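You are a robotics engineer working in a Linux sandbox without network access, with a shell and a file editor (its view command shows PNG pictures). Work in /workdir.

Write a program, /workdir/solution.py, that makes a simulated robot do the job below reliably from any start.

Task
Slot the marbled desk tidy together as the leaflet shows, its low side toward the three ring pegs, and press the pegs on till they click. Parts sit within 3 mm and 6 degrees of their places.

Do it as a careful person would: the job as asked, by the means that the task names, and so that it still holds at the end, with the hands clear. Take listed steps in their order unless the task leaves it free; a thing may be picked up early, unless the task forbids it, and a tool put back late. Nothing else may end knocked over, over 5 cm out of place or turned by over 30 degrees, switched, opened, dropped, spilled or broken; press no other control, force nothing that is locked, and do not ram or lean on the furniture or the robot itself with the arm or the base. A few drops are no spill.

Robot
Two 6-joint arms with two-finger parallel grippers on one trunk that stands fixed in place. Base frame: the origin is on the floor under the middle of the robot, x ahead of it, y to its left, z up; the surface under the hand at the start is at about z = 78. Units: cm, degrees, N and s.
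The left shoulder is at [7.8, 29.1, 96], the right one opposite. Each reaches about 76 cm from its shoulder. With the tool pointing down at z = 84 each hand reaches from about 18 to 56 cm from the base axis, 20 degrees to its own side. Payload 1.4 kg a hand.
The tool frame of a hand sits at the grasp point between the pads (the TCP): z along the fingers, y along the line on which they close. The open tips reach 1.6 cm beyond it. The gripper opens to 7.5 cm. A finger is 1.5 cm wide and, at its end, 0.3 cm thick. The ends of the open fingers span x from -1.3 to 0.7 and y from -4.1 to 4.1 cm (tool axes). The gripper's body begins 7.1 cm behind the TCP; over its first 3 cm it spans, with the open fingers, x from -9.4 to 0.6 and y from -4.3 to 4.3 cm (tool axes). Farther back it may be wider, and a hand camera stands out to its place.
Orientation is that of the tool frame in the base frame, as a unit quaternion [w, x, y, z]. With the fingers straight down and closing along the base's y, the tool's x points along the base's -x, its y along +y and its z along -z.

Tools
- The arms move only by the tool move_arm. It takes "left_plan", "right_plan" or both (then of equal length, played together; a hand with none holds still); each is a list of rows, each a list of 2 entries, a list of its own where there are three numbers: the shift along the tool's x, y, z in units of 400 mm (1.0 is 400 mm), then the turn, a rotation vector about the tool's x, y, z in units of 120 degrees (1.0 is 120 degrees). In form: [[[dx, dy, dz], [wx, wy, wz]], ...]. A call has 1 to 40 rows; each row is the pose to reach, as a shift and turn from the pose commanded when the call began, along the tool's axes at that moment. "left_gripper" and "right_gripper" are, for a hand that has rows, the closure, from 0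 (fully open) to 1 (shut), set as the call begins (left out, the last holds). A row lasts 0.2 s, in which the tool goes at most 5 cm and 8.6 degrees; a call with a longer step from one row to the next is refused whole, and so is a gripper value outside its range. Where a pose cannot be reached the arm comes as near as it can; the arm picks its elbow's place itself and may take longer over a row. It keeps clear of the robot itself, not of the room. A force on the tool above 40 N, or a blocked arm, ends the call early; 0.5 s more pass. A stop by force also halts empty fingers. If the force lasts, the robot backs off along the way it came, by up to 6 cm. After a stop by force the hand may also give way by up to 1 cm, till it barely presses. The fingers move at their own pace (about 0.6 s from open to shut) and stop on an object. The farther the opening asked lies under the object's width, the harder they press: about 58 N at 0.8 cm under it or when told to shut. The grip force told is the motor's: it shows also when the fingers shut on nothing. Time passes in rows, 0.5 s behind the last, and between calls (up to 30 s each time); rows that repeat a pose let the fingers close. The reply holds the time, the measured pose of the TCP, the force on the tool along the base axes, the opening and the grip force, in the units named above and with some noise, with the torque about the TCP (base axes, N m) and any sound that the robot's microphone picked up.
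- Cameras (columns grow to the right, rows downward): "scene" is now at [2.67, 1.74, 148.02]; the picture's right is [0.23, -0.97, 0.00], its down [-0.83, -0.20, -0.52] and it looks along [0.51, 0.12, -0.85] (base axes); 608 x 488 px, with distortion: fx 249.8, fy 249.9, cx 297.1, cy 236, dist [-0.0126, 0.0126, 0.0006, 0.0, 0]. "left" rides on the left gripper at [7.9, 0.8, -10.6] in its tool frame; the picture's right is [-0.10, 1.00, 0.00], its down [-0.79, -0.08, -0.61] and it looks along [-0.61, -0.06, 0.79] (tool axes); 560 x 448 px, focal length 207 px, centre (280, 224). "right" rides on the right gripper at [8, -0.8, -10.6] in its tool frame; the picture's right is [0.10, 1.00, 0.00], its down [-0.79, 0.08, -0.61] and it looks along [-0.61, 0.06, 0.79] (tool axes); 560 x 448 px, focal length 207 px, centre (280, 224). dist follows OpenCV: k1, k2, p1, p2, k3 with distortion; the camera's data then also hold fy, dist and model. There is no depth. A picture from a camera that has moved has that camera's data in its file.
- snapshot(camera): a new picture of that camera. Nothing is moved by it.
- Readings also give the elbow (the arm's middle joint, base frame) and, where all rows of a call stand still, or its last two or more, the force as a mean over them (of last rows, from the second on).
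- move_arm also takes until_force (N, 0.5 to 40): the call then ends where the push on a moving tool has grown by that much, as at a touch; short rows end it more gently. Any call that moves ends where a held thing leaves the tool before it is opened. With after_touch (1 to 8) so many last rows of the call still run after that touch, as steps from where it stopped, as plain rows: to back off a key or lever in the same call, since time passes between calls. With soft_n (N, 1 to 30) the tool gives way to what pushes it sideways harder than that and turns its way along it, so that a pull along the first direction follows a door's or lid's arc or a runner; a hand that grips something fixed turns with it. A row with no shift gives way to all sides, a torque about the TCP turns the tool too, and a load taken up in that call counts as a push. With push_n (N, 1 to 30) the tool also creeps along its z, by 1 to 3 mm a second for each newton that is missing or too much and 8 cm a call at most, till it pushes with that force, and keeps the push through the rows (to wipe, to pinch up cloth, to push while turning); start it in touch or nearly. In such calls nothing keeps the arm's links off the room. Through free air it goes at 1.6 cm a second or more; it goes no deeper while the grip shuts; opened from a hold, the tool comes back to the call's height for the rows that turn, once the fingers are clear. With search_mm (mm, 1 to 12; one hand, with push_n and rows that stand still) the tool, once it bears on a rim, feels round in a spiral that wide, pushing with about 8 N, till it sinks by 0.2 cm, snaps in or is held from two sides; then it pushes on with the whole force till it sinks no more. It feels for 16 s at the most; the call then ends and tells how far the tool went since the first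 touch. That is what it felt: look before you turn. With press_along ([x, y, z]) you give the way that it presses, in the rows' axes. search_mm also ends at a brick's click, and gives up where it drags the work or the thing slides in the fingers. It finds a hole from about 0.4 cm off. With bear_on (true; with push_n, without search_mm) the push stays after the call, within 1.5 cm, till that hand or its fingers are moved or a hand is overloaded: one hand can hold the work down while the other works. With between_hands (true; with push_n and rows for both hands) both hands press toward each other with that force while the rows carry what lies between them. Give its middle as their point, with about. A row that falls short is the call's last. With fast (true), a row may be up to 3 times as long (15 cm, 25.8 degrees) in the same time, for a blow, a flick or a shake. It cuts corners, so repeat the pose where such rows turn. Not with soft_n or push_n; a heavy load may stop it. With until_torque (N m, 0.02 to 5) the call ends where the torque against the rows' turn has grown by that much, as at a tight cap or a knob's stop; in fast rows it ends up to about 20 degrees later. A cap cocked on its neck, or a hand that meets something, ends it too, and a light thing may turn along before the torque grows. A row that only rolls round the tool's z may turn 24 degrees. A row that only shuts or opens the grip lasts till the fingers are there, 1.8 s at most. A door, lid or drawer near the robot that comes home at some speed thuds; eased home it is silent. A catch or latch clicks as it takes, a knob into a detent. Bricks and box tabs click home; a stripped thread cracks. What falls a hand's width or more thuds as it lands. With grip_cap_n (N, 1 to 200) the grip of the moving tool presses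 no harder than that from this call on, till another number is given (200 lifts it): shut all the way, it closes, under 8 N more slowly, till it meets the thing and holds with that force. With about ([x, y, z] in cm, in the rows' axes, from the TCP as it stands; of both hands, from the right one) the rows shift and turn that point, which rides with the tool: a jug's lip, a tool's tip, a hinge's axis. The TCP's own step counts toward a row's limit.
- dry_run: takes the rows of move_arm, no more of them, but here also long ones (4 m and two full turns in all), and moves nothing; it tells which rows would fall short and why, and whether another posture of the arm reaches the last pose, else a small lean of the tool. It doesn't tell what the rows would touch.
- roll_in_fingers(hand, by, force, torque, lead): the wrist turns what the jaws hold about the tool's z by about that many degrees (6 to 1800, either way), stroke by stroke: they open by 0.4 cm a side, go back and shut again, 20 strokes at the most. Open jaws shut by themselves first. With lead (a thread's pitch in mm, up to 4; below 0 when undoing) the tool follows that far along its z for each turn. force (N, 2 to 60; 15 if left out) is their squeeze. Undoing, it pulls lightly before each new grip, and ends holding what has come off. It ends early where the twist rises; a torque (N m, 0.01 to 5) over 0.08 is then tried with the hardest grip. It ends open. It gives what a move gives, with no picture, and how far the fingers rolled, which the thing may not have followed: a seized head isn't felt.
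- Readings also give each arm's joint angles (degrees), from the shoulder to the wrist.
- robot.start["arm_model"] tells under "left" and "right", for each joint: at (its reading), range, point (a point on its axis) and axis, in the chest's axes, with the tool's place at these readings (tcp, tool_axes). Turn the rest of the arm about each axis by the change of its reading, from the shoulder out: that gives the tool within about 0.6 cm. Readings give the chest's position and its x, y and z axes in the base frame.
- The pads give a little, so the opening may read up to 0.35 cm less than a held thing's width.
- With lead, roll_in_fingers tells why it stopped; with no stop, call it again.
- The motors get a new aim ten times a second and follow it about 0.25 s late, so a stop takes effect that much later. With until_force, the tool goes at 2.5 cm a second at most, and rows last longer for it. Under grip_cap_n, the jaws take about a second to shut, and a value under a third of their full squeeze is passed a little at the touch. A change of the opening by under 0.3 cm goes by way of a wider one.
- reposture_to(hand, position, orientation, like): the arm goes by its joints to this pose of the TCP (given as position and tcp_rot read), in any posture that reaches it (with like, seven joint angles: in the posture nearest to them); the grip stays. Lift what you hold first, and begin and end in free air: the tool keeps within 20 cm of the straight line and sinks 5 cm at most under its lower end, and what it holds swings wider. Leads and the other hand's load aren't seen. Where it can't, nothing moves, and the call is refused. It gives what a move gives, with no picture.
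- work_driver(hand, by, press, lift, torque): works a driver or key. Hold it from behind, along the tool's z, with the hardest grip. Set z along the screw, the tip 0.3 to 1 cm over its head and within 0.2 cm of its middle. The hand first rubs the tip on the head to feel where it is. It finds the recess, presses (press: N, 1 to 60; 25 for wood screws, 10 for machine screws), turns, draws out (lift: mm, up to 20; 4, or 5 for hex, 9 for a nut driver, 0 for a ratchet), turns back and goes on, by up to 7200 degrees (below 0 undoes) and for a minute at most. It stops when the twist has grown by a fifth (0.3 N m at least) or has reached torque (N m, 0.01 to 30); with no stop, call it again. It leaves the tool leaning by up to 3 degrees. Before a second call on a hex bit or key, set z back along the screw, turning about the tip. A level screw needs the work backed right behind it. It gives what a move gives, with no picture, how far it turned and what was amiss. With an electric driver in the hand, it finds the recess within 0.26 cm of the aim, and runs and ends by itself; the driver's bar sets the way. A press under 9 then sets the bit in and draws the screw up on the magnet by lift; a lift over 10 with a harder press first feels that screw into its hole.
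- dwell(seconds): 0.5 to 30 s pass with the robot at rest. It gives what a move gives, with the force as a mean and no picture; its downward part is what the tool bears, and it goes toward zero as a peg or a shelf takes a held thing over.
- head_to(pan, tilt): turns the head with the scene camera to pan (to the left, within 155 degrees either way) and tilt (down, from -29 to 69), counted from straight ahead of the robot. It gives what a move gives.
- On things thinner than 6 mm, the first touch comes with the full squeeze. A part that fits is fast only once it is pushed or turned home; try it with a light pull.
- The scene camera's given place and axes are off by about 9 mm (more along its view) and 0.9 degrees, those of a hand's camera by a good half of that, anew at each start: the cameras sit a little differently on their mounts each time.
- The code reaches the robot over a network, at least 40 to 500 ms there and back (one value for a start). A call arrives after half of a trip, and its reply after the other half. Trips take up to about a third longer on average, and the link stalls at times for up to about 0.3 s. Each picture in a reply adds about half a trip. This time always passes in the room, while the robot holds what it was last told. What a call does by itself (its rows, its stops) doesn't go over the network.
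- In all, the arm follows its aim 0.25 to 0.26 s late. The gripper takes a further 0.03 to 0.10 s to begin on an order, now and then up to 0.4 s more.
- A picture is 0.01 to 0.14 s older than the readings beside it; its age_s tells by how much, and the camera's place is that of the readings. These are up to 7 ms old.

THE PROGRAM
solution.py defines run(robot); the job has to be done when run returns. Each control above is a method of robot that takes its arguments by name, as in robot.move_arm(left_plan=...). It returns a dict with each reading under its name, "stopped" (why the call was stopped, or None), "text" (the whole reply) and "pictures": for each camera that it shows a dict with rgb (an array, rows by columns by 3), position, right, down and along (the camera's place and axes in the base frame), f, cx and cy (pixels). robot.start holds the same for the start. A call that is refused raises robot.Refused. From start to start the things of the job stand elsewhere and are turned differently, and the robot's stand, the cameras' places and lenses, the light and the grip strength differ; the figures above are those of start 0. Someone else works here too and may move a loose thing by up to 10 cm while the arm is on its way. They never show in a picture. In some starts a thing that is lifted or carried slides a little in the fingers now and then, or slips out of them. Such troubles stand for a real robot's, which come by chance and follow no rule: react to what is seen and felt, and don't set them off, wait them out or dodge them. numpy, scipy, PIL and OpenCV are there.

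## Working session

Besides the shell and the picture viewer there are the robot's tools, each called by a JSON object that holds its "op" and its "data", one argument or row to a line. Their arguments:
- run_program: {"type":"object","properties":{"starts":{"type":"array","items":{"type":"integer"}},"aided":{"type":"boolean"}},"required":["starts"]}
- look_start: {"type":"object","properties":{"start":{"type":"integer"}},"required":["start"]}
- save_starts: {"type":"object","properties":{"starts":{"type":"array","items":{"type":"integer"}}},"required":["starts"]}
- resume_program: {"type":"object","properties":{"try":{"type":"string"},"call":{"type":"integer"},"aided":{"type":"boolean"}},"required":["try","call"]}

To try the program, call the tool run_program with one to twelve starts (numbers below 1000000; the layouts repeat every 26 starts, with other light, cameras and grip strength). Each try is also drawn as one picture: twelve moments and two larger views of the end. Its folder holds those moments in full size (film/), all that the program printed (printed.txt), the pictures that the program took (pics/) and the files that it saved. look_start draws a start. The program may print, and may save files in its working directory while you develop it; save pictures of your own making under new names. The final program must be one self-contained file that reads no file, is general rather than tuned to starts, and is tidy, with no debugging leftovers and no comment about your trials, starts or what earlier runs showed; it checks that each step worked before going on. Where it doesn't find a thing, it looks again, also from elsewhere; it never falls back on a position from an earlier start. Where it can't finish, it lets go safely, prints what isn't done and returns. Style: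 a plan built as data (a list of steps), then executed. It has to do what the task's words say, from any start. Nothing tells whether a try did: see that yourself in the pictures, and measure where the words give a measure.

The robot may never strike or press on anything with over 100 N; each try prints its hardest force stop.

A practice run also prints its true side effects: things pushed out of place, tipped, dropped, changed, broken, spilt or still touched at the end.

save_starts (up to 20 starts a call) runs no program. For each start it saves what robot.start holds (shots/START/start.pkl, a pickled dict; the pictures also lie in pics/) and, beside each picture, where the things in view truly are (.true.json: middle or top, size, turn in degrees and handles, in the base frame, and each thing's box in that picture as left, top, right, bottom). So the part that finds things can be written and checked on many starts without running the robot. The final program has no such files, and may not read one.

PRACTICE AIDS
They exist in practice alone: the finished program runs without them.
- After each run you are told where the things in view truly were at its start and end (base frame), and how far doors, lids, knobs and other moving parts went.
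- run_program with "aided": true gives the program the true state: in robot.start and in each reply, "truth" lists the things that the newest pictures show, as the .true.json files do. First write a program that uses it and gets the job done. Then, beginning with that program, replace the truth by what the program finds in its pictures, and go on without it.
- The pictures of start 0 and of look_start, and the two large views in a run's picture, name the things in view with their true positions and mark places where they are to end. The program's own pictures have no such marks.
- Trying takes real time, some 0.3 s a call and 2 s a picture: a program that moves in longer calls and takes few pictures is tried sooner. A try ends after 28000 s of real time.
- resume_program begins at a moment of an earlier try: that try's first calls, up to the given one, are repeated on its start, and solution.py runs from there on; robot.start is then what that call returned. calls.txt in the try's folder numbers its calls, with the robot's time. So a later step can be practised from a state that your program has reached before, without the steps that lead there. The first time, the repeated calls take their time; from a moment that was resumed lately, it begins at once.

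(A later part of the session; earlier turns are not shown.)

View /workdir/pics/s0_scene.png

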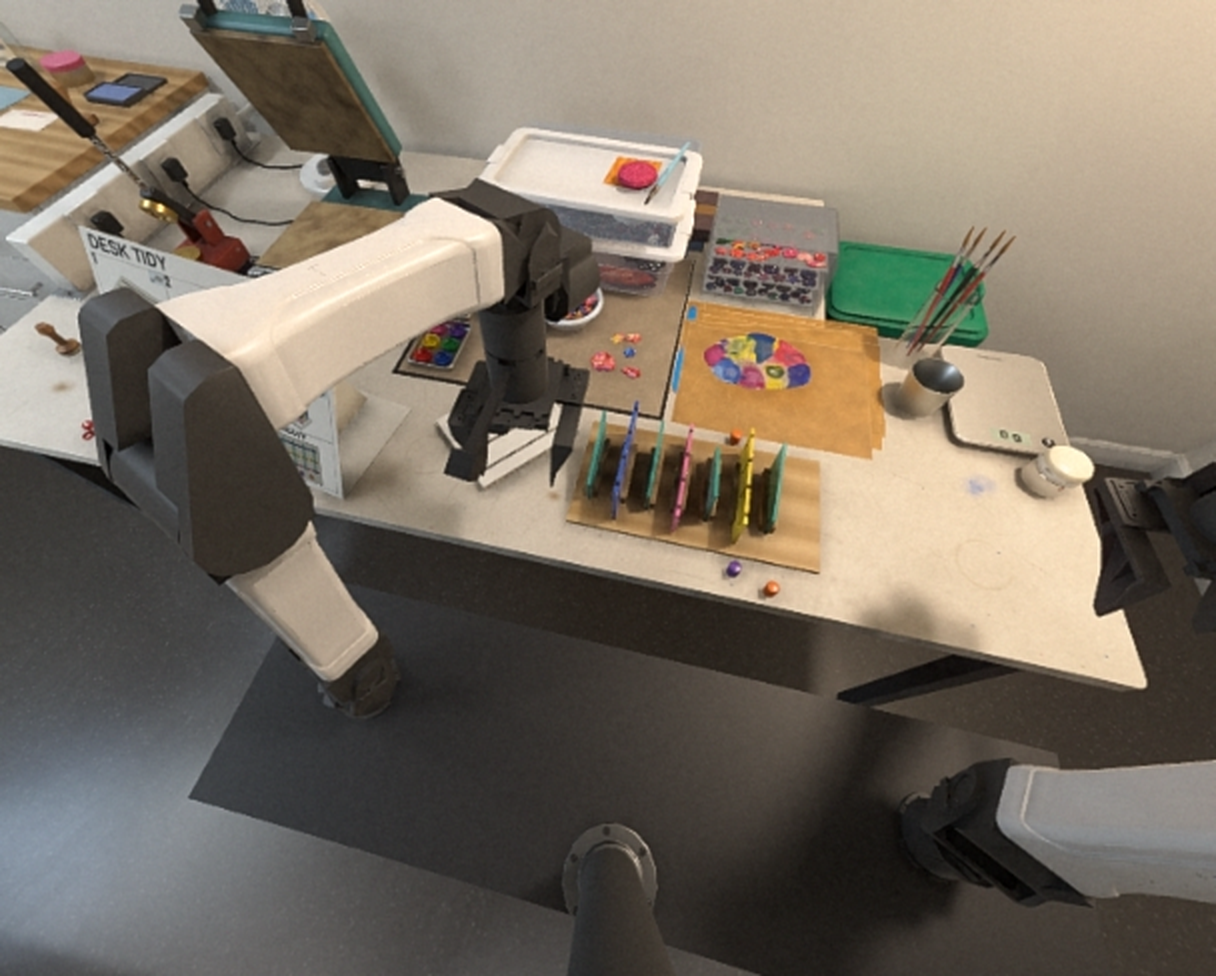

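View /workdir/pics/s0_left.png

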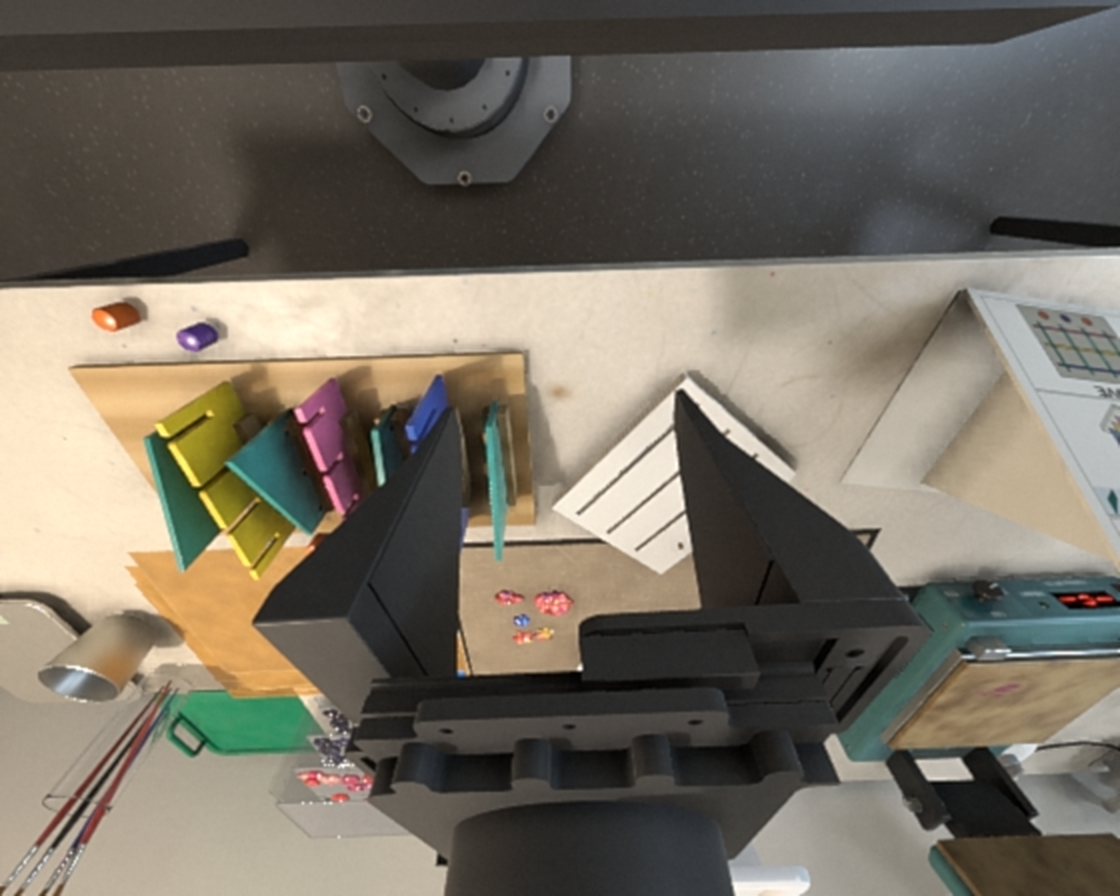

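```bash
cd /workdir; python3 -c "
from PIL import Image, ImageDraw
for part,rng in enumerate([range(0,9),range(9,18),range(18,26)]):
    M=Image.new('RGB',(608*3,380*3))
    for i,s in enumerate(rng):
        im=Image.open(f'shots/{s}/pics/000_scene.png').crop((0,0,608,380)); ImageDraw.Draw(im).text((5,5),str(s),fill=(255,0,0))
        M.paste(im,((i%3)*608,(i//3)*380))
    M.save(f'pics/m{part}.png')
"
```

```text
(no output)
```

View /workdir/pics/m0.png

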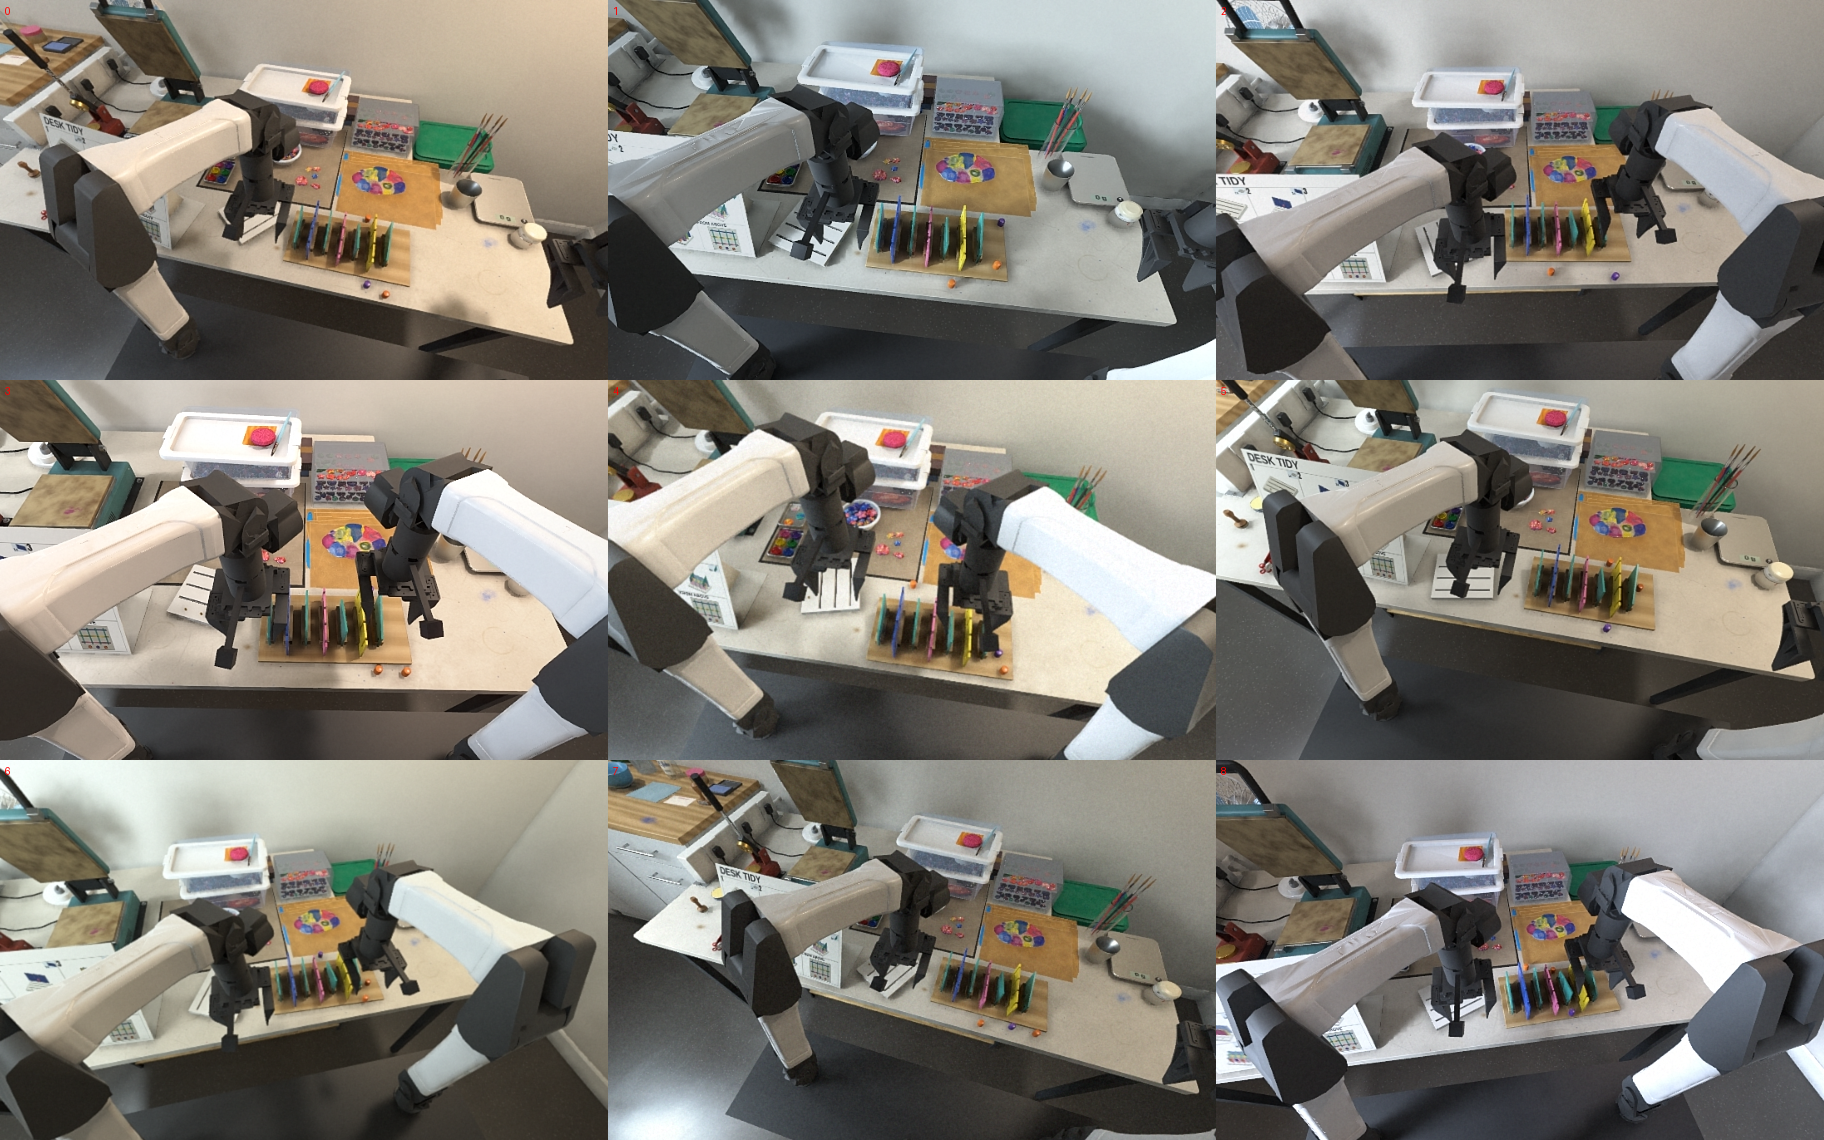

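View /workdir/pics/m1.png

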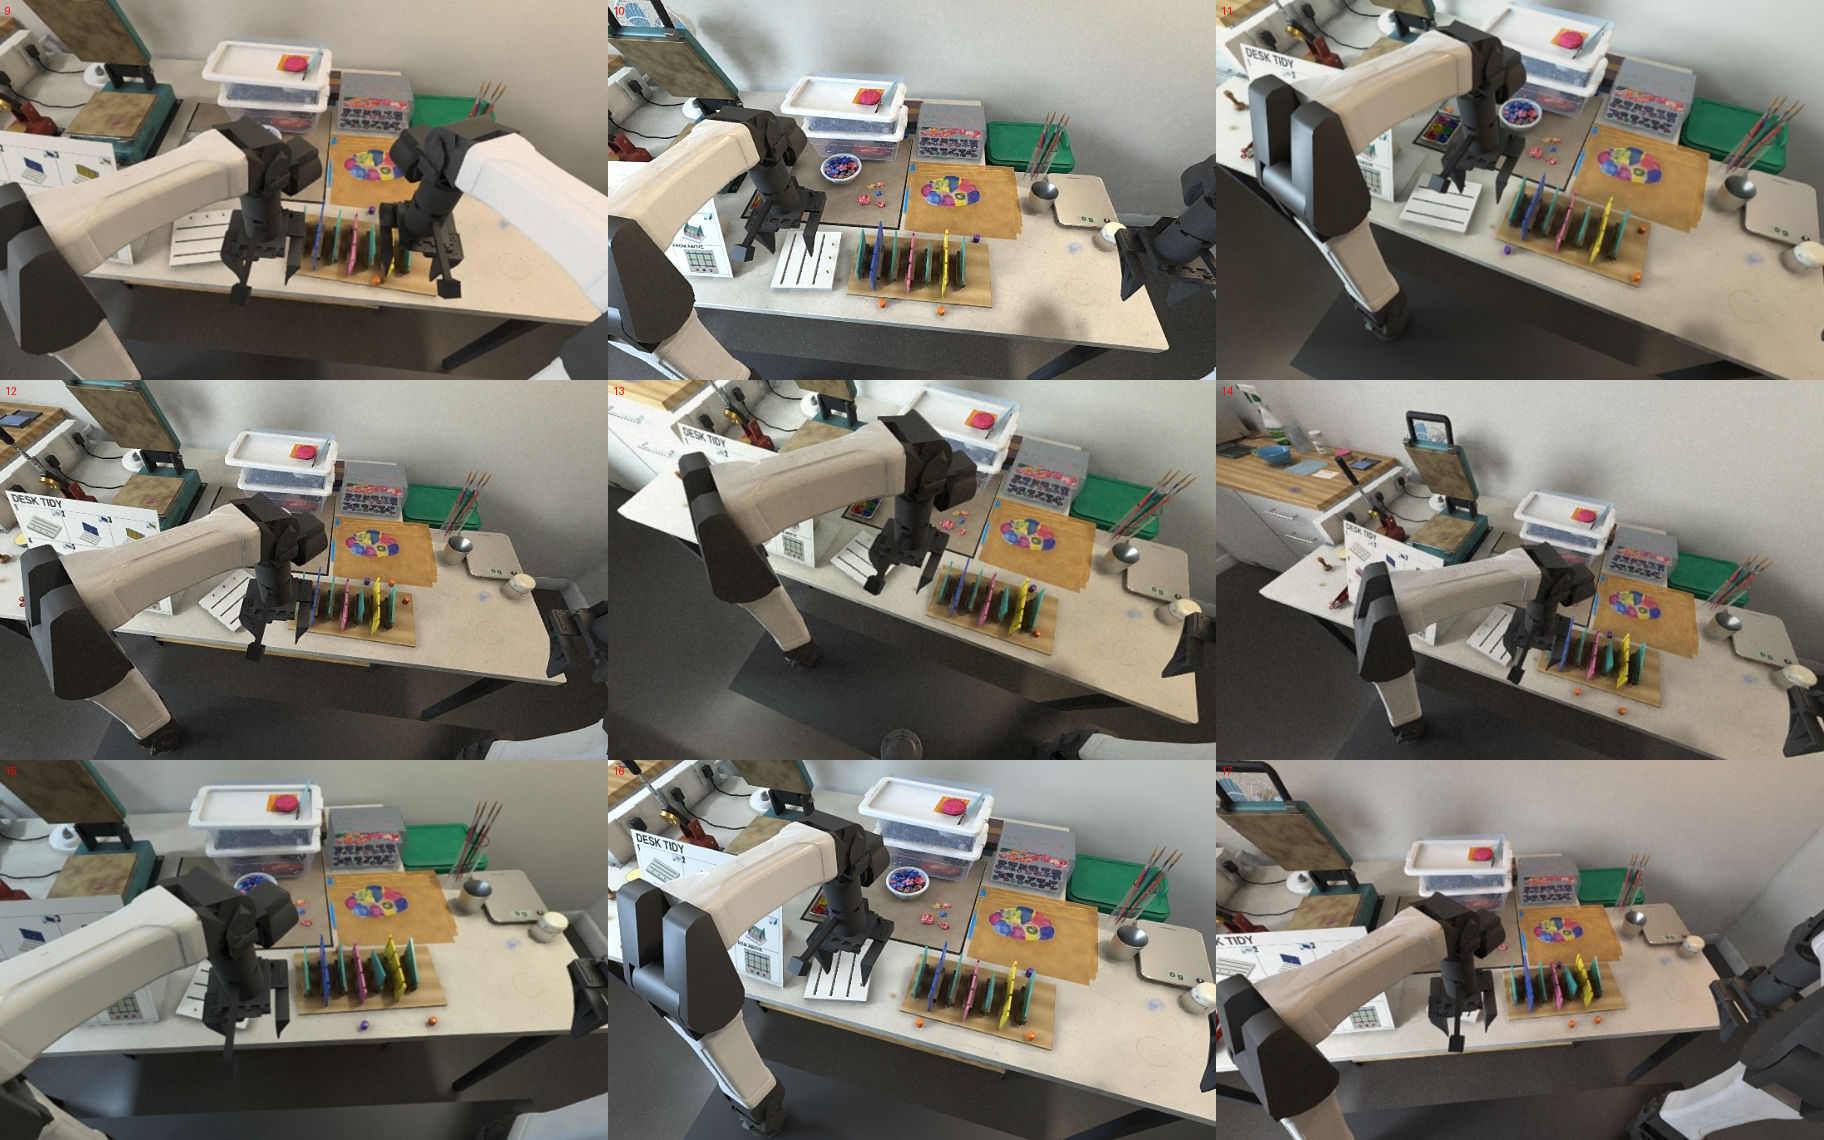

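View /workdir/pics/m2.png

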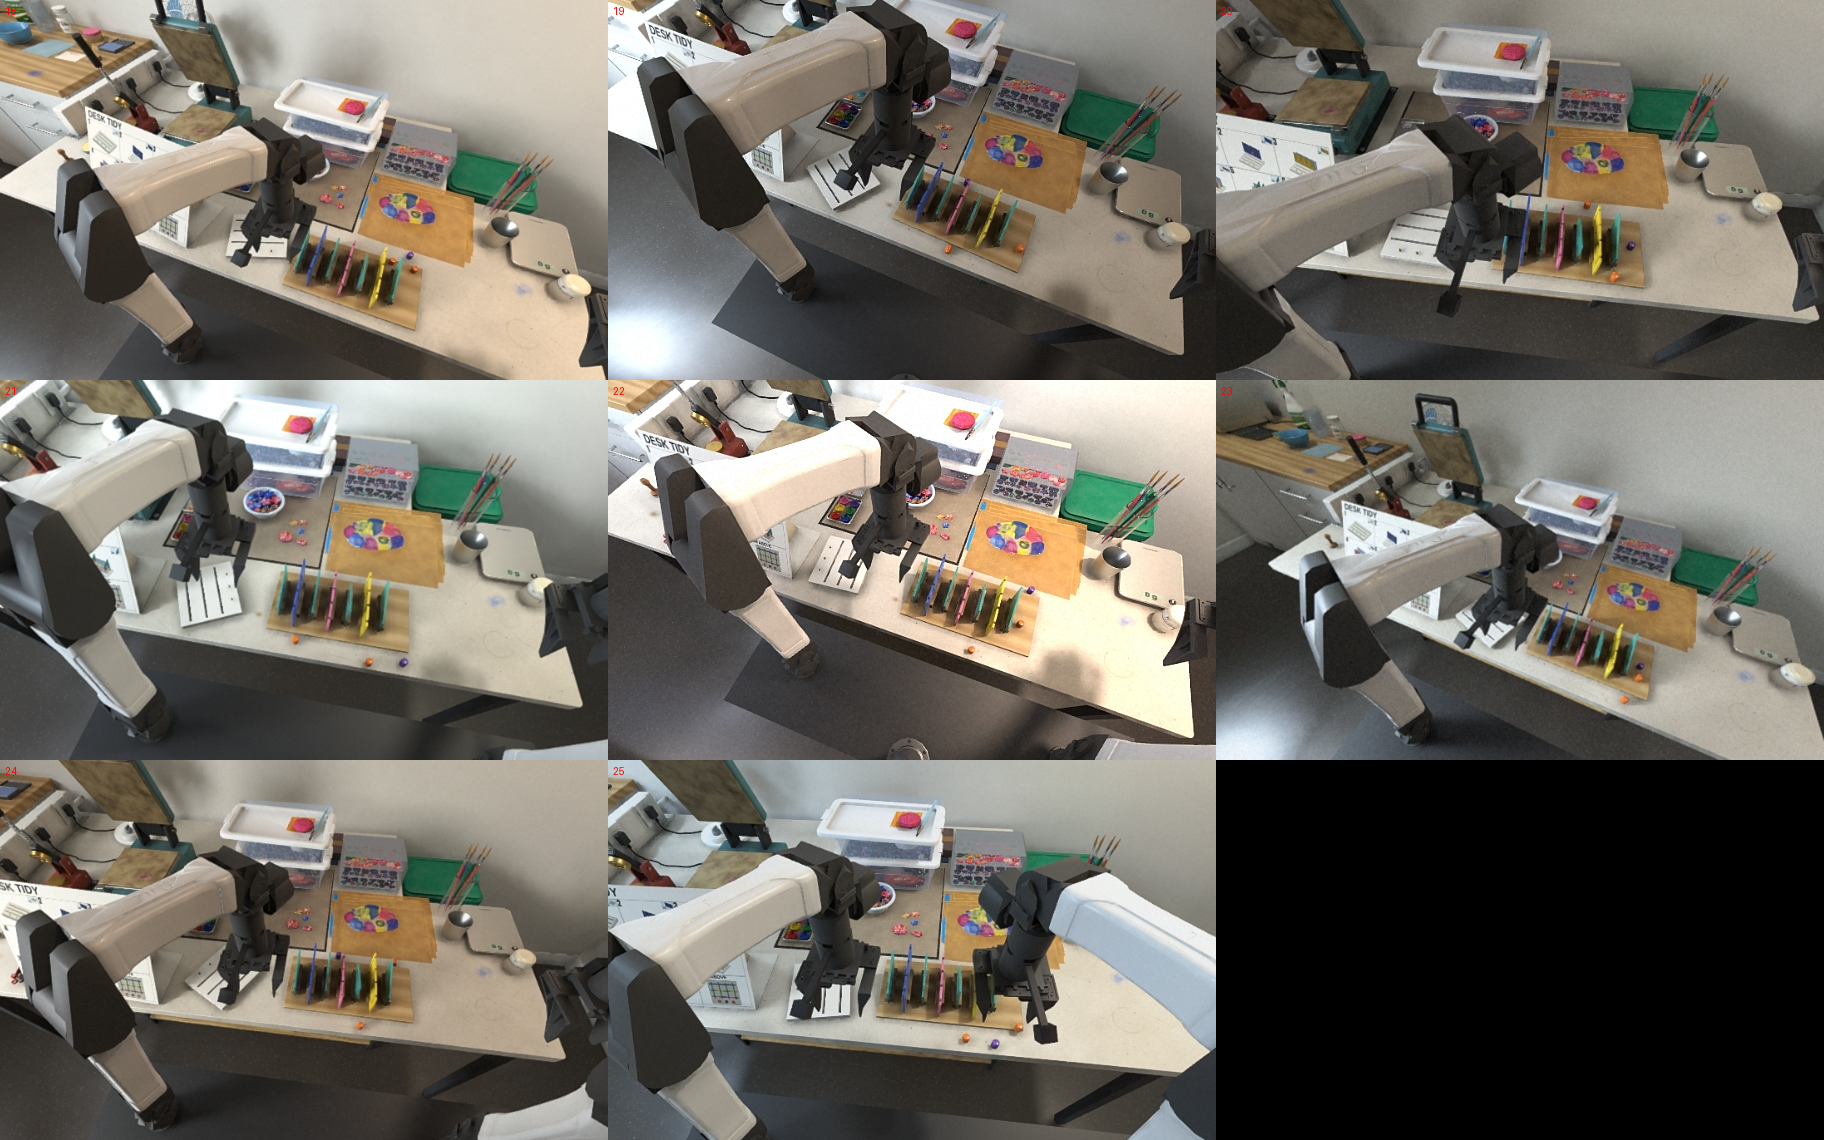

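```bash
cd /workdir; mkdir -p dev; cat > dev/lib0.py <<'E'
import numpy as np, cv2, pickle, time
from scipy.spatial.transform import Rotation as Rot

DOWN = np.diag([-1.0, 1.0, -1.0])
def rz(d): return Rot.from_euler('z', d, degrees=True).as_matrix()
def ry(d): return Rot.from_euler('y', d, degrees=True).as_matrix()
def rx(d): return Rot.from_euler('x', d, degrees=True).as_matrix()
def qmat(q): return Rot.from_quat([q[1], q[2], q[3], q[0]]).as_matrix()
def rvec(R): return Rot.from_matrix(R).as_rotvec(degrees=True)
def rmat(v): return Rot.from_rotvec(v, degrees=True).as_matrix()
np.set_printoptions(precision=2, suppress=True, linewidth=160)

class Arm:
    def __init__(s, robot, side, log):
        s.robot, s.side, s.log = robot, side, log
        s.read(robot.start)
        s.cp, s.cR = s.p.copy(), s.R.copy()
    def read(s, r):
        s.r = r
        s.p = np.array(r[s.side + '_position'], float)
        s.R = qmat(r[s.side + '_tcp_rot'])
        s.F = np.array(r[s.side + '_force'], float)
        s.q = np.array(r[s.side + '_joint angles'], float)
        s.open = r[s.side + '_opening']
    def go(s, p, R=None, step=3.0, astep=7.0, hold=1, grip=None, **kw):
        R = s.cR if R is None else R
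        d = s.cR.T @ (np.array(p, float) - s.cp); w = rvec(s.cR.T @ R)
        n = int(max(1, np.ceil(np.linalg.norm(d) / step), np.ceil(np.linalg.norm(w) / astep)))
        rows = [[list(d * i / n / 40), list(w * i / n / 120)] for i in list(range(1, n + 1)) + [n] * hold]
        a = {s.side + '_plan': rows}
        if grip is not None: a[s.side + '_gripper'] = grip
        r = s.robot.move_arm(**a, **kw)
        s.read(r); s.cp, s.cR = np.array(p, float), R
        print(s.side, 'cmd', s.cp, 'got', s.p - s.cp, 'rot', rvec(s.R @ s.cR.T), 'q', s.q, 'F', s.F, 'open', s.open, r['stopped'], list(r.get('pictures', {})))
        s.log.append(('move', s.side, s.cp.copy(), s.cR.copy(), r))
        return r
    def snap(s, cam=None):
        r = s.robot.snapshot(camera=cam or s.side)
        s.log.append(('snap', s.side, s.cp.copy(), s.cR.copy(), r))
        return r
E
cat > dev/e1.py <<'E'
def run(robot):
    log=[]
    L=Arm(robot,'left',log); R=Arm(robot,'right',log)
    r=L.go([30,5,112]); print(r['text'])
    r=robot.head_to(pan=50,tilt=45); print(r['text'])
    r=L.snap('scene'); print(r['text'], list(r.keys()))
    L.go([30,30,112], rz(30)@DOWN); L.snap()
    L.go([30,40,112], rz(50)@DOWN); L.snap()
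    L.go([44,28,98], rz(0)@DOWN); L.snap()
    L.go([44,28,98], rz(0)@ry(20)@DOWN); L.snap()
    pickle.dump(log,open('log.pkl','wb'))
E
cat dev/lib0.py dev/e1.py > solution.py
```

```text
(no output)
```

{"op": "run_program", "data": {
  "starts": [0],
  "aided": true
}}

```text
start 0: the program ran to its end; ended at 12 s after 11 calls; force stops 0; side effects: none; picture: runs/004_start0/film.png
truly, at the start (base frame, cm): tidy base middle [48.3, 28.7, 79.2], turned 139.0 degrees; long panel middle [43.5, -0.9, 81.7], turned 0.0 degrees; long panel middle [43.5, -9.7, 82.5], turned 0.0 degrees; long panel middle [43.5, 7.9, 83.2], turned 0.0 degrees; cross panel middle [43.5, 12.3, 83.1], turned 0.0 degrees; cross panel middle [43.5, 3.5, 83.1], turned 0.0 degrees; cross panel middle [43.5, -5.3, 83.1], turned 180.0 degrees; cross panel middle [43.5, -14.1, 83.1], turned 0.0 degrees; ring peg middle [54.5, -8.5, 79.1], turned 50.0 degrees; ring peg middle [31.8, -10.1, 79.1], turned -11.0 degrees; ring peg middle [30.0, -15.4, 79.1], turned 154.0 degrees; panel board middle [43.5, -3.5, 79.4], turned -90.0 degrees; dial middle [57.5, -56.0, 82.8], turned to 0.0 degrees (shut 0.0, open 355.0); kitchen timer middle [57.5, -56.0, 79.7], turned -90.0 degrees; heart charm middle [65.1, 11.1, 78.5], turned -90.0 degrees; rose charm middle [66.5, 16.5, 78.5], turned -90.0 degrees
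truly, at the end (base frame, cm): tidy base middle [48.3, 28.7, 79.2], turned 139.0 degrees; long panel middle [43.5, -0.9, 81.7], turned 0.0 degrees; long panel middle [43.5, -9.7, 82.5], turned 0.0 degrees; long panel middle [43.5, 7.9, 83.2], turned 0.0 degrees; cross panel middle [43.5, 12.3, 83.1], turned 0.0 degrees; cross panel middle [43.5, 3.5, 83.1], turned 0.0 degrees; cross panel middle [43.5, -5.3, 83.1], turned 180.0 degrees; cross panel middle [43.5, -14.1, 83.1], turned 0.0 degrees; ring peg middle [54.5, -8.5, 79.1], turned 50.0 degrees; ring peg middle [31.8, -10.1, 79.1], turned -11.0 degrees; ring peg middle [30.0, -15.4, 79.1], turned 154.0 degrees; steel cap dish middle [63.8, 46.8, 78.9], turned -90.0 degrees; rose charm middle [66.5, 16.5, 78.5], turned -90.0 degrees; flower charm middle [73.4, 27.0, 81.7], turned -92.0 degrees; flower charm middle [73.5, 24.8, 81.6], turned -89.0 degrees; freeform charm middle [75.6, 27.3, 81.6], turned -81.0 degrees
truly, parts that move: dial turns from 0 (shut) to 355 (open) degrees: 0 at the start, 0 to 0 on the way, 0 at the end; kitchen scale tare button slides from 0 (shut) to 2 (open) mm: -0 at the start, -0 to -0 on the way, -0 at the end
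left cmd [ 30.   5. 112.] got [ 0.22  8.04 -9.08] rot [-1.49 -2.29 -0.11] q [30.5 11.6  0.  80.2 85.1 89.6 30.3] F [-4.2  4.  -5.3] open 7.5 None []
clock: 1.1
left_position: [30.22, 13.04, 102.92]
left_tcp_rot: [0.022, 0.002, 1.0, -0.016]
left_force: [-4.2, 4.0, -5.3]
left_torque: [-0.22, -0.41, -0.07]
left_opening: 7.5
left_finger_force: 0.0
left_joint angles: [30.5, 11.6, 0.0, 80.2, 85.1, 89.6, 30.3]
left_elbow: [12.31, 26.29, 121.9]
left hand out of reach, approached as far as the arm can: row 2 (row 2: joint 4 at its end (1 is at the shoulder); short by 1.3 cm and 0.0 degrees)
right_position: [27.53, -44.11, 99.9]
right_tcp_rot: [0.0, 0.002, 1.0, -0.005]
right_force: [0.2, -0.3, 0.3]
right_torque: [-0.01, -0.01, 0.0]
right_opening: 7.5
right_finger_force: 0.0
right_joint angles: [-28.3, 4.9, 0.0, 95.3, 79.6, 90.5, -28.1]
right_elbow: [9.68, -31.99, 122.31]
left joints allow a turn about the tool's z of: [160.0, -90.0]
chest position: [-0.0, 0.01, 96.0]
chest axes: [[1.0, 0.0, 0.0], [0.0, 1.0, 0.0], [0.0, 0.0, 1.0]]
head pan, tilt: [13.5, 58.7]
clock: 2.7
left_position: [30.25, 13.07, 102.92]
left_tcp_rot: [0.022, 0.002, 1.0, -0.016]
left_force: [-3.2, 1.1, -2.4]
left_torque: [-0.22, -0.36, 0.0]
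left_opening: 7.5
left_finger_force: 0.0
left_joint angles: [30.4, 11.6, 0.0, 80.2, 85.1, 89.6, 30.2]
left_elbow: [12.31, 26.29, 121.9]
right_position: [27.53, -44.1, 99.9]
right_tcp_rot: [0.0, 0.002, 1.0, -0.005]
right_force: [-0.3, 0.5, -0.3]
right_torque: [-0.01, 0.02, 0.01]
right_opening: 7.5
right_finger_force: 0.1
right_joint angles: [-28.3, 4.9, 0.0, 95.3, 79.6, 90.5, -28.1]
right_elbow: [9.68, -31.99, 122.31]
chest position: [-0.0, 0.01, 96.0]
chest axes: [[1.0, 0.0, 0.0], [0.0, 1.0, 0.0], [0.0, 0.0, 1.0]]
head pan, tilt: [50.1, 45.1]
taken ['stopped', 'text', 'taken', 'truth', 'pictures']
left cmd [ 30.  30. 112.] got [-0.06  8.91 -9.05] rot [ 0.59 -1.74 -0.09] q [-21.9   5.1   0.   87.6  85.4  89.8   7.9] F [-0.3 -0.3 -1.8] open 7.5 None []
left cmd [ 30.  40. 112.] got [ 0.24  8.21 -9.44] rot [ 2.23 -2.88 -2.92] q [-38.3  14.2   0.   77.6  84.6  89.8   8.8] F [-3.3 -1.2 -4.7] open 7.5 None []
left cmd [44. 28. 98.] got [-1.06  6.68 -9.12] rot [-0.11 -0.69 -2.41] q [-6.3 33.6  0.  81.7 64.1 89.8 -8.7] F [-4.3 -0.5 -0.5] open 7.5 None []
left cmd [44. 28. 98.] got [  1.56   7.05 -10.52] rot [  0.71 -11.51  -2.57] q [-5.5 50.9  0.  57.5 79.9 92.1 -7.7] F [-9.5  0.1 -5.2] open 7.5 None []
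```

```bash
cd /workdir; ls -R runs/004_start0; cat runs/004_start0/calls.txt | cut -c1-200; python3 -c "
from PIL import Image
import glob
f=sorted(glob.glob('runs/004_start0/pics/*.png'))[-5:]
M=Image.new('RGB',(608*3,488*2))
for i,n in enumerate(f): M.paste(Image.open(n),((i%3)*608,(i//3)*488))
M.save('pics/a.png')"
```

```text
runs/004_start0:
calls.txt
film
film.png
log.pkl
pics
printed.txt
solution.py

runs/004_start0/film:
00_0s.png
01_0s.png
02_3s.png
03_3s.png
04_3s.png
05_3s.png
06_10s.png
07_10s.png
08_10s.png
09_10s.png
10_12s.png
11_12s.png

runs/004_start0/pics:
000_left.json
000_left.png
000_right.json
000_right.png
000_scene.json
000_scene.png
003_scene.json
003_scene.png
005_left.json
005_left.png
007_left.json
007_left.png
010_left.json
010_left.png
012_left.json
012_left.png
1 1.1 s move_arm
2 2.7 s head_to
3 2.9 s snapshot
4 5.7 s move_arm
5 5.8 s snapshot
6 7.5 s move_arm
7 7.7 s snapshot
8 10.3 s move_arm
9 10.5 s snapshot
10 11.9 s move_arm
11 12.1 s snapshot
```

View /workdir/pics/a.png

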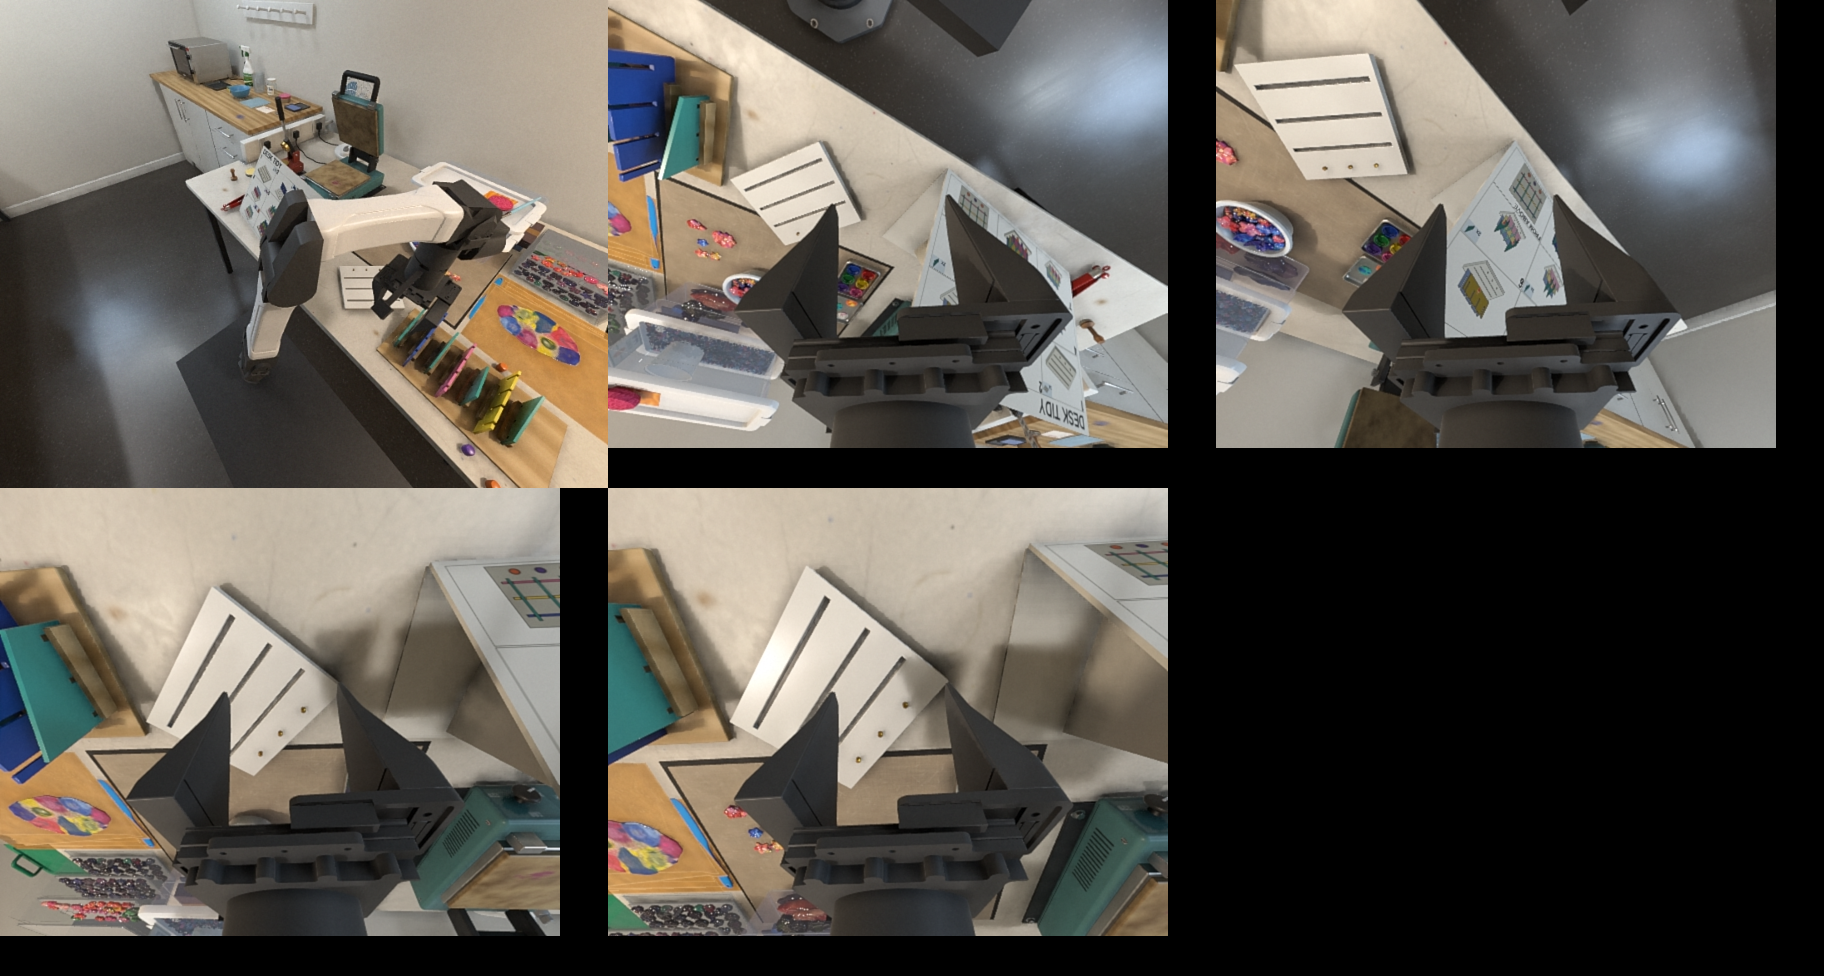

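```bash
cd /workdir; cat >> dev/lib0.py <<'E'

class Kin:
    def __init__(s, start, side):
        m = start['arm_model'][side]
        k = [i for i in range(7) if np.linalg.norm(m['axis'][i]) > .5]
        s.k = k
        C = np.array(start['chest axes']).T; c = np.array(start['chest position'])
        s.at = np.array(m['at'])[k]; s.lim = np.array(m['range'])[k]
        s.pt = np.array(m['point'])[k] @ C.T + c
        s.ax = np.array(m['axis'])[k] @ C.T; s.ax /= np.linalg.norm(s.ax, axis=1)[:, None]
        s.tcp = C @ np.array(m['tcp']) + c
        u, _, v = np.linalg.svd(C @ np.array(m['tool_axes']).T); s.R0 = u @ v
    def fk(s, q, full=False):
        R, t = np.eye(3), np.zeros(3); A = []; P = []
        for a, p, d in zip(s.ax, s.pt, np.asarray(q) - s.at):
            A.append(R @ a); P.append(R @ p + t)
            Q = cv2.Rodrigues(a * np.radians(d))[0]
            t = t + R @ (p - Q @ p); R = R @ Q
        p, R = R @ s.tcp + t, R @ s.R0
        if not full: return p, R
        A, P = np.array(A), np.array(P)
        return p, R, np.vstack([np.cross(A, p - P).T * np.pi / 180, A.T]), P
    def ik(s, p, R, q=None):
        q = s.at.copy() if q is None else np.array(q, float)
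        for _ in range(60):
            p0, R0, J, _ = s.fk(q, True)
            e = np.r_[p - p0, rvec(R @ R0.T)]
            if np.abs(e).max() < 1e-3: break
            d = np.linalg.solve(J.T @ J + 1e-4 * np.eye(6), J.T @ e)
            q = q + d * min(1, 20 / np.abs(d).max())
        ok = np.abs(e).max() < .05
        return q, (min((q - s.lim[:, 0]).min(), (s.lim[:, 1] - q).min()) if ok else -99)
E
cat > dev/t1.py <<'E'
exec(open('dev/lib0.py').read())
st=pickle.load(open('shots/0/start.pkl','rb'))
log=pickle.load(open('runs/004_start0/log.pkl','rb'))
K=Kin(st,'left')
for kind,side,cp,cR,r in log:
    if kind=='move':
        q=np.array(r['left_joint angles'])[K.k]; p,R=K.fk(q)
        print(p-r['left_position'], rvec(R@qmat(r['left_tcp_rot']).T))
# highest z with tool down vs radius
for rad in range(16,66,4):
    zs=[z for z in np.arange(78,120,1.) if K.ik(np.array([6+rad,30,z]),DOWN)[1]>1]
    print(rad,(min(zs),max(zs)) if zs else None)
for p,R in [([25,50,100],rz(30)@ry(-40)@DOWN),([24,52,103],rz(30)@ry(-45)@DOWN),([26,58,103],rz(10)@ry(-45)@DOWN),([26,58,95],rz(10)@ry(-35)@DOWN)]:
    print(K.ik(np.array(p,float),R))
def ray(pic,u,v):
    d=np.array(pic['along'])+np.array(pic['right'])*(u-pic['cx'])/pic['f']+np.array(pic['down'])*(v-pic['cy'])/pic['f']
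    return np.array(pic['position']),d/np.linalg.norm(d)
def tri(rs):
    A=sum(np.eye(3)-np.outer(d,d) for o,d in rs); b=sum((np.eye(3)-np.outer(d,d))@o for o,d in rs); return np.linalg.solve(A,b)
pics=[l[4]['pictures'] for l in log if l[0]=='snap']
o,d=ray(pics[1]['left'],339,168); print(o+d*(78-o[2])/d[2])
print(tri([ray(pics[0]['scene'],264,147),ray(st['pictures']['scene'],40,113),ray(pics[1]['left'],479,433)]))
E
python3 dev/t1.py
```

```text
[ 0.01 -0.01 -0.02] [-0.08  0.06  0.01]
[0.02 0.01 0.02] [-0.07 -0.09 -0.12]
[0.02 0.01 0.  ] [-0.09 -0.01  0.01]
[ 0.    0.01 -0.02] [-0.01  0.08 -0.  ]
[-0.   -0.04  0.01] [-0.02  0.01  0.06]
16 (np.float64(78.0), np.float64(102.0))
20 (np.float64(78.0), np.float64(102.0))
24 (np.float64(78.0), np.float64(103.0))
28 (np.float64(78.0), np.float64(102.0))
32 (np.float64(78.0), np.float64(101.0))
36 (np.float64(78.0), np.float64(99.0))
40 (np.float64(78.0), np.float64(96.0))
44 (np.float64(78.0), np.float64(91.0))
48 (np.float64(78.0), np.float64(83.0))
52 None
56 None
60 None
64 None
(array([-52.25, -24.79, 125.27,  41.67,  75.92, -17.39]), np.float64(46.32758998604941))
(array([-59.29, -25.31, 120.91,  43.29,  69.77, -21.63]), np.float64(44.71016199876353))
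(array([-66.6 ,  -4.01, 103.19,  51.97,  53.83, -46.99]), np.float64(36.02657924393055))
(array([-62.33,   1.53, 112.38,  42.91,  63.  , -46.69]), np.float64(45.08668606895062))
[32.61 51.58 78.  ]
[ 46.93  79.02 109.65]
```

```bash
cd /workdir; cat > dev/e1.py <<'E'
def run(robot):
    log=[]
    L=Arm(robot,'left',log); R=Arm(robot,'right',log)
    L.go([26,40,101], rz(30)@ry(-20)@DOWN)
    L.go([24,52,106], rz(20)@ry(-60)@DOWN); L.snap()
    L.go([27,64,110], rz(5)@ry(-70)@DOWN); L.snap()
    L.go([30,60,104], rz(5)@ry(-60)@DOWN); L.snap()
    L.go([30,72,104], rz(5)@ry(-60)@DOWN); L.snap()
    L.go([27,72,96], rz(5)@ry(-55)@DOWN); L.snap()
    L.go([27,60,96], rz(5)@ry(-55)@DOWN); L.snap()
    pickle.dump(log,open('log.pkl','wb'))
E
cat dev/lib0.py dev/e1.py > solution.py
cat > dev/mont.py <<'E'
import sys,glob
from PIL import Image
import numpy as np
def mont(files,out,cols=3,scale=1,rot=False,crop=None):
    ims=[Image.open(f).convert('RGB') for f in files]
    if crop: ims=[i.crop(crop) for i in ims]
    if rot: ims=[i.rotate(180) for i in ims]
    ims=[i.resize((int(i.width*scale),int(i.height*scale)),Image.BICUBIC) for i in ims]
    w=max(i.width for i in ims);h=max(i.height for i in ims)
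    M=Image.new('RGB',(w*min(cols,len(ims)),h*((len(ims)+cols-1)//cols)))
    for k,i in enumerate(ims): M.paste(i,((k%cols)*w,(k//cols)*h))
    M.save(out)
if __name__=='__main__':
    f=[x for x in sorted(glob.glob(sys.argv[1]+'/pics/*.png')) if '/000_' not in x]
    kw=eval('dict('+(sys.argv[3] if len(sys.argv)>3 else '')+')')
    f=eval('f['+(sys.argv[2] if len(sys.argv)>2 else ':')+']'); print([x.split('/')[-1] for x in f])
    mont(f,'pics/a.png',**kw)
E
```

```text
(no output)
```

{"op": "run_program", "data": {
  "starts": [0],
  "aided": true
}}

```text
start 0: the program ran to its end; ended at 15 s after 13 calls; force stops 0; side effects: none; picture: runs/005_start0/film.png
truly, at the start (base frame, cm): tidy base middle [48.3, 28.7, 79.2], turned 139.0 degrees; long panel middle [43.5, -0.9, 81.7], turned 0.0 degrees; long panel middle [43.5, -9.7, 82.5], turned 0.0 degrees; long panel middle [43.5, 7.9, 83.2], turned 0.0 degrees; cross panel middle [43.5, 12.3, 83.1], turned 0.0 degrees; cross panel middle [43.5, 3.5, 83.1], turned 0.0 degrees; cross panel middle [43.5, -5.3, 83.1], turned 180.0 degrees; cross panel middle [43.5, -14.1, 83.1], turned 0.0 degrees; ring peg middle [54.5, -8.5, 79.1], turned 50.0 degrees; ring peg middle [31.8, -10.1, 79.1], turned -11.0 degrees; ring peg middle [30.0, -15.4, 79.1], turned 154.0 degrees; panel board middle [43.5, -3.5, 79.4], turned -90.0 degrees; dial middle [57.5, -56.0, 82.8], turned to 0.0 degrees (shut 0.0, open 355.0); kitchen timer middle [57.5, -56.0, 79.7], turned -90.0 degrees; heart charm middle [65.1, 11.1, 78.5], turned -90.0 degrees; rose charm middle [66.5, 16.5, 78.5], turned -90.0 degrees
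truly, at the end (base frame, cm): tidy base middle [48.3, 28.7, 79.2], turned 139.0 degrees; long panel middle [43.5, -0.9, 81.7], turned 0.0 degrees; long panel middle [43.5, -9.7, 82.5], turned 0.0 degrees; long panel middle [43.5, 7.9, 83.2], turned 0.0 degrees; cross panel middle [43.5, 12.3, 83.1], turned 0.0 degrees; cross panel middle [43.5, 3.5, 83.1], turned 0.0 degrees; cross panel middle [43.5, -5.3, 83.1], turned 180.0 degrees; cross panel middle [43.5, -14.1, 83.1], turned 0.0 degrees; ring peg middle [54.5, -8.5, 79.1], turned 50.0 degrees; ring peg middle [31.8, -10.1, 79.1], turned -11.0 degrees; ring peg middle [30.0, -15.4, 79.1], turned 154.0 degrees; leaflet middle [42.8, 68.7, 91.3], turned -99.0 degrees; bottle top middle [60.2, 48.7, 79.1], turned -90.0 degrees; dial middle [57.5, -56.0, 82.8], turned to 0.0 degrees (shut 0.0, open 355.0); bottle top middle [60.2, 44.9, 79.1], turned -67.0 degrees; heat press dial middle [63.3, 66.6, 81.3], turned to 0.0 degrees (shut 0.0, open 220.0)
truly, parts that move: dial turns from 0 (shut) to 355 (open) degrees: 0 at the start, 0 to 0 on the way, 0 at the end; kitchen scale tare button slides from 0 (shut) to 2 (open) mm: -0 at the start, -0 to -0 on the way, -0 at the end; heat press dial turns from 0 (shut) to 220 (open) degrees: 0 at the start, 0 to 0 on the way, 0 at the end
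left cmd [ 26.  40. 101.] got [ 0.03  0.1  -0.06] rot [-0.03  0.21 -0.11] q [-26.4 -18.7   0.  113.2  65.7  91.3   3.2] F [2.4 1.1 1.4] open 7.5 None []
left cmd [ 24.  52. 106.] got [ 0.01 -0.05 -0.11] rot [-0.42  0.23  0.  ] q [-69.6 -30.2   0.  124.2  38.3  48.9 -30.5] F [-0.7 -2.3 -1.2] open 7.5 None []
left cmd [ 27.  64. 110.] got [ 0.03  0.07 -0.08] rot [-0.02  0.55  0.18] q [-77.9   4.2   0.   92.   45.3  26.6 -48.4] F [-0.7 -5.3 -3.2] open 7.5 None []
left cmd [ 30.  60. 104.] got [ 0.11  0.09 -0.04] rot [-0.13 -0.06 -0.18] q [-67.7  -0.8   0.  105.8  36.7  39.4 -44.2] F [0.8 3.3 1. ] open 7.5 None []
left cmd [ 30.  72. 104.] got [-0.05  0.16 -0.16] rot [ 0.16  0.1  -0.01] q [-73.9  26.4   0.   71.4  50.3  36.3 -52.5] F [ 0.5 -8.6 -3.9] open 7.5 None []
left cmd [27. 72. 96.] got [0.07 0.1  0.07] rot [-0.17 -0.24  0.07] q [-76.4  27.7   0.   83.9  43.8  38.9 -59.3] F [ 0.6 -0.6  1.6] open 7.5 None []
left cmd [27. 60. 96.] got [ 0.1  -0.03 -0.1 ] rot [-0.33 -0.25 -0.13] q [-71.    1.8   0.  117.9  30.3  41.2 -52.1] F [0.  3.2 0.7] open 7.5 None []
```

```bash
cd /workdir; python3 dev/mont.py $(ls -d runs/* | tail -1) : rot=True
```

```text
['003_left.png', '006_left.png', '008_left.png', '010_left.png', '013_left.png', '015_left.png']
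```

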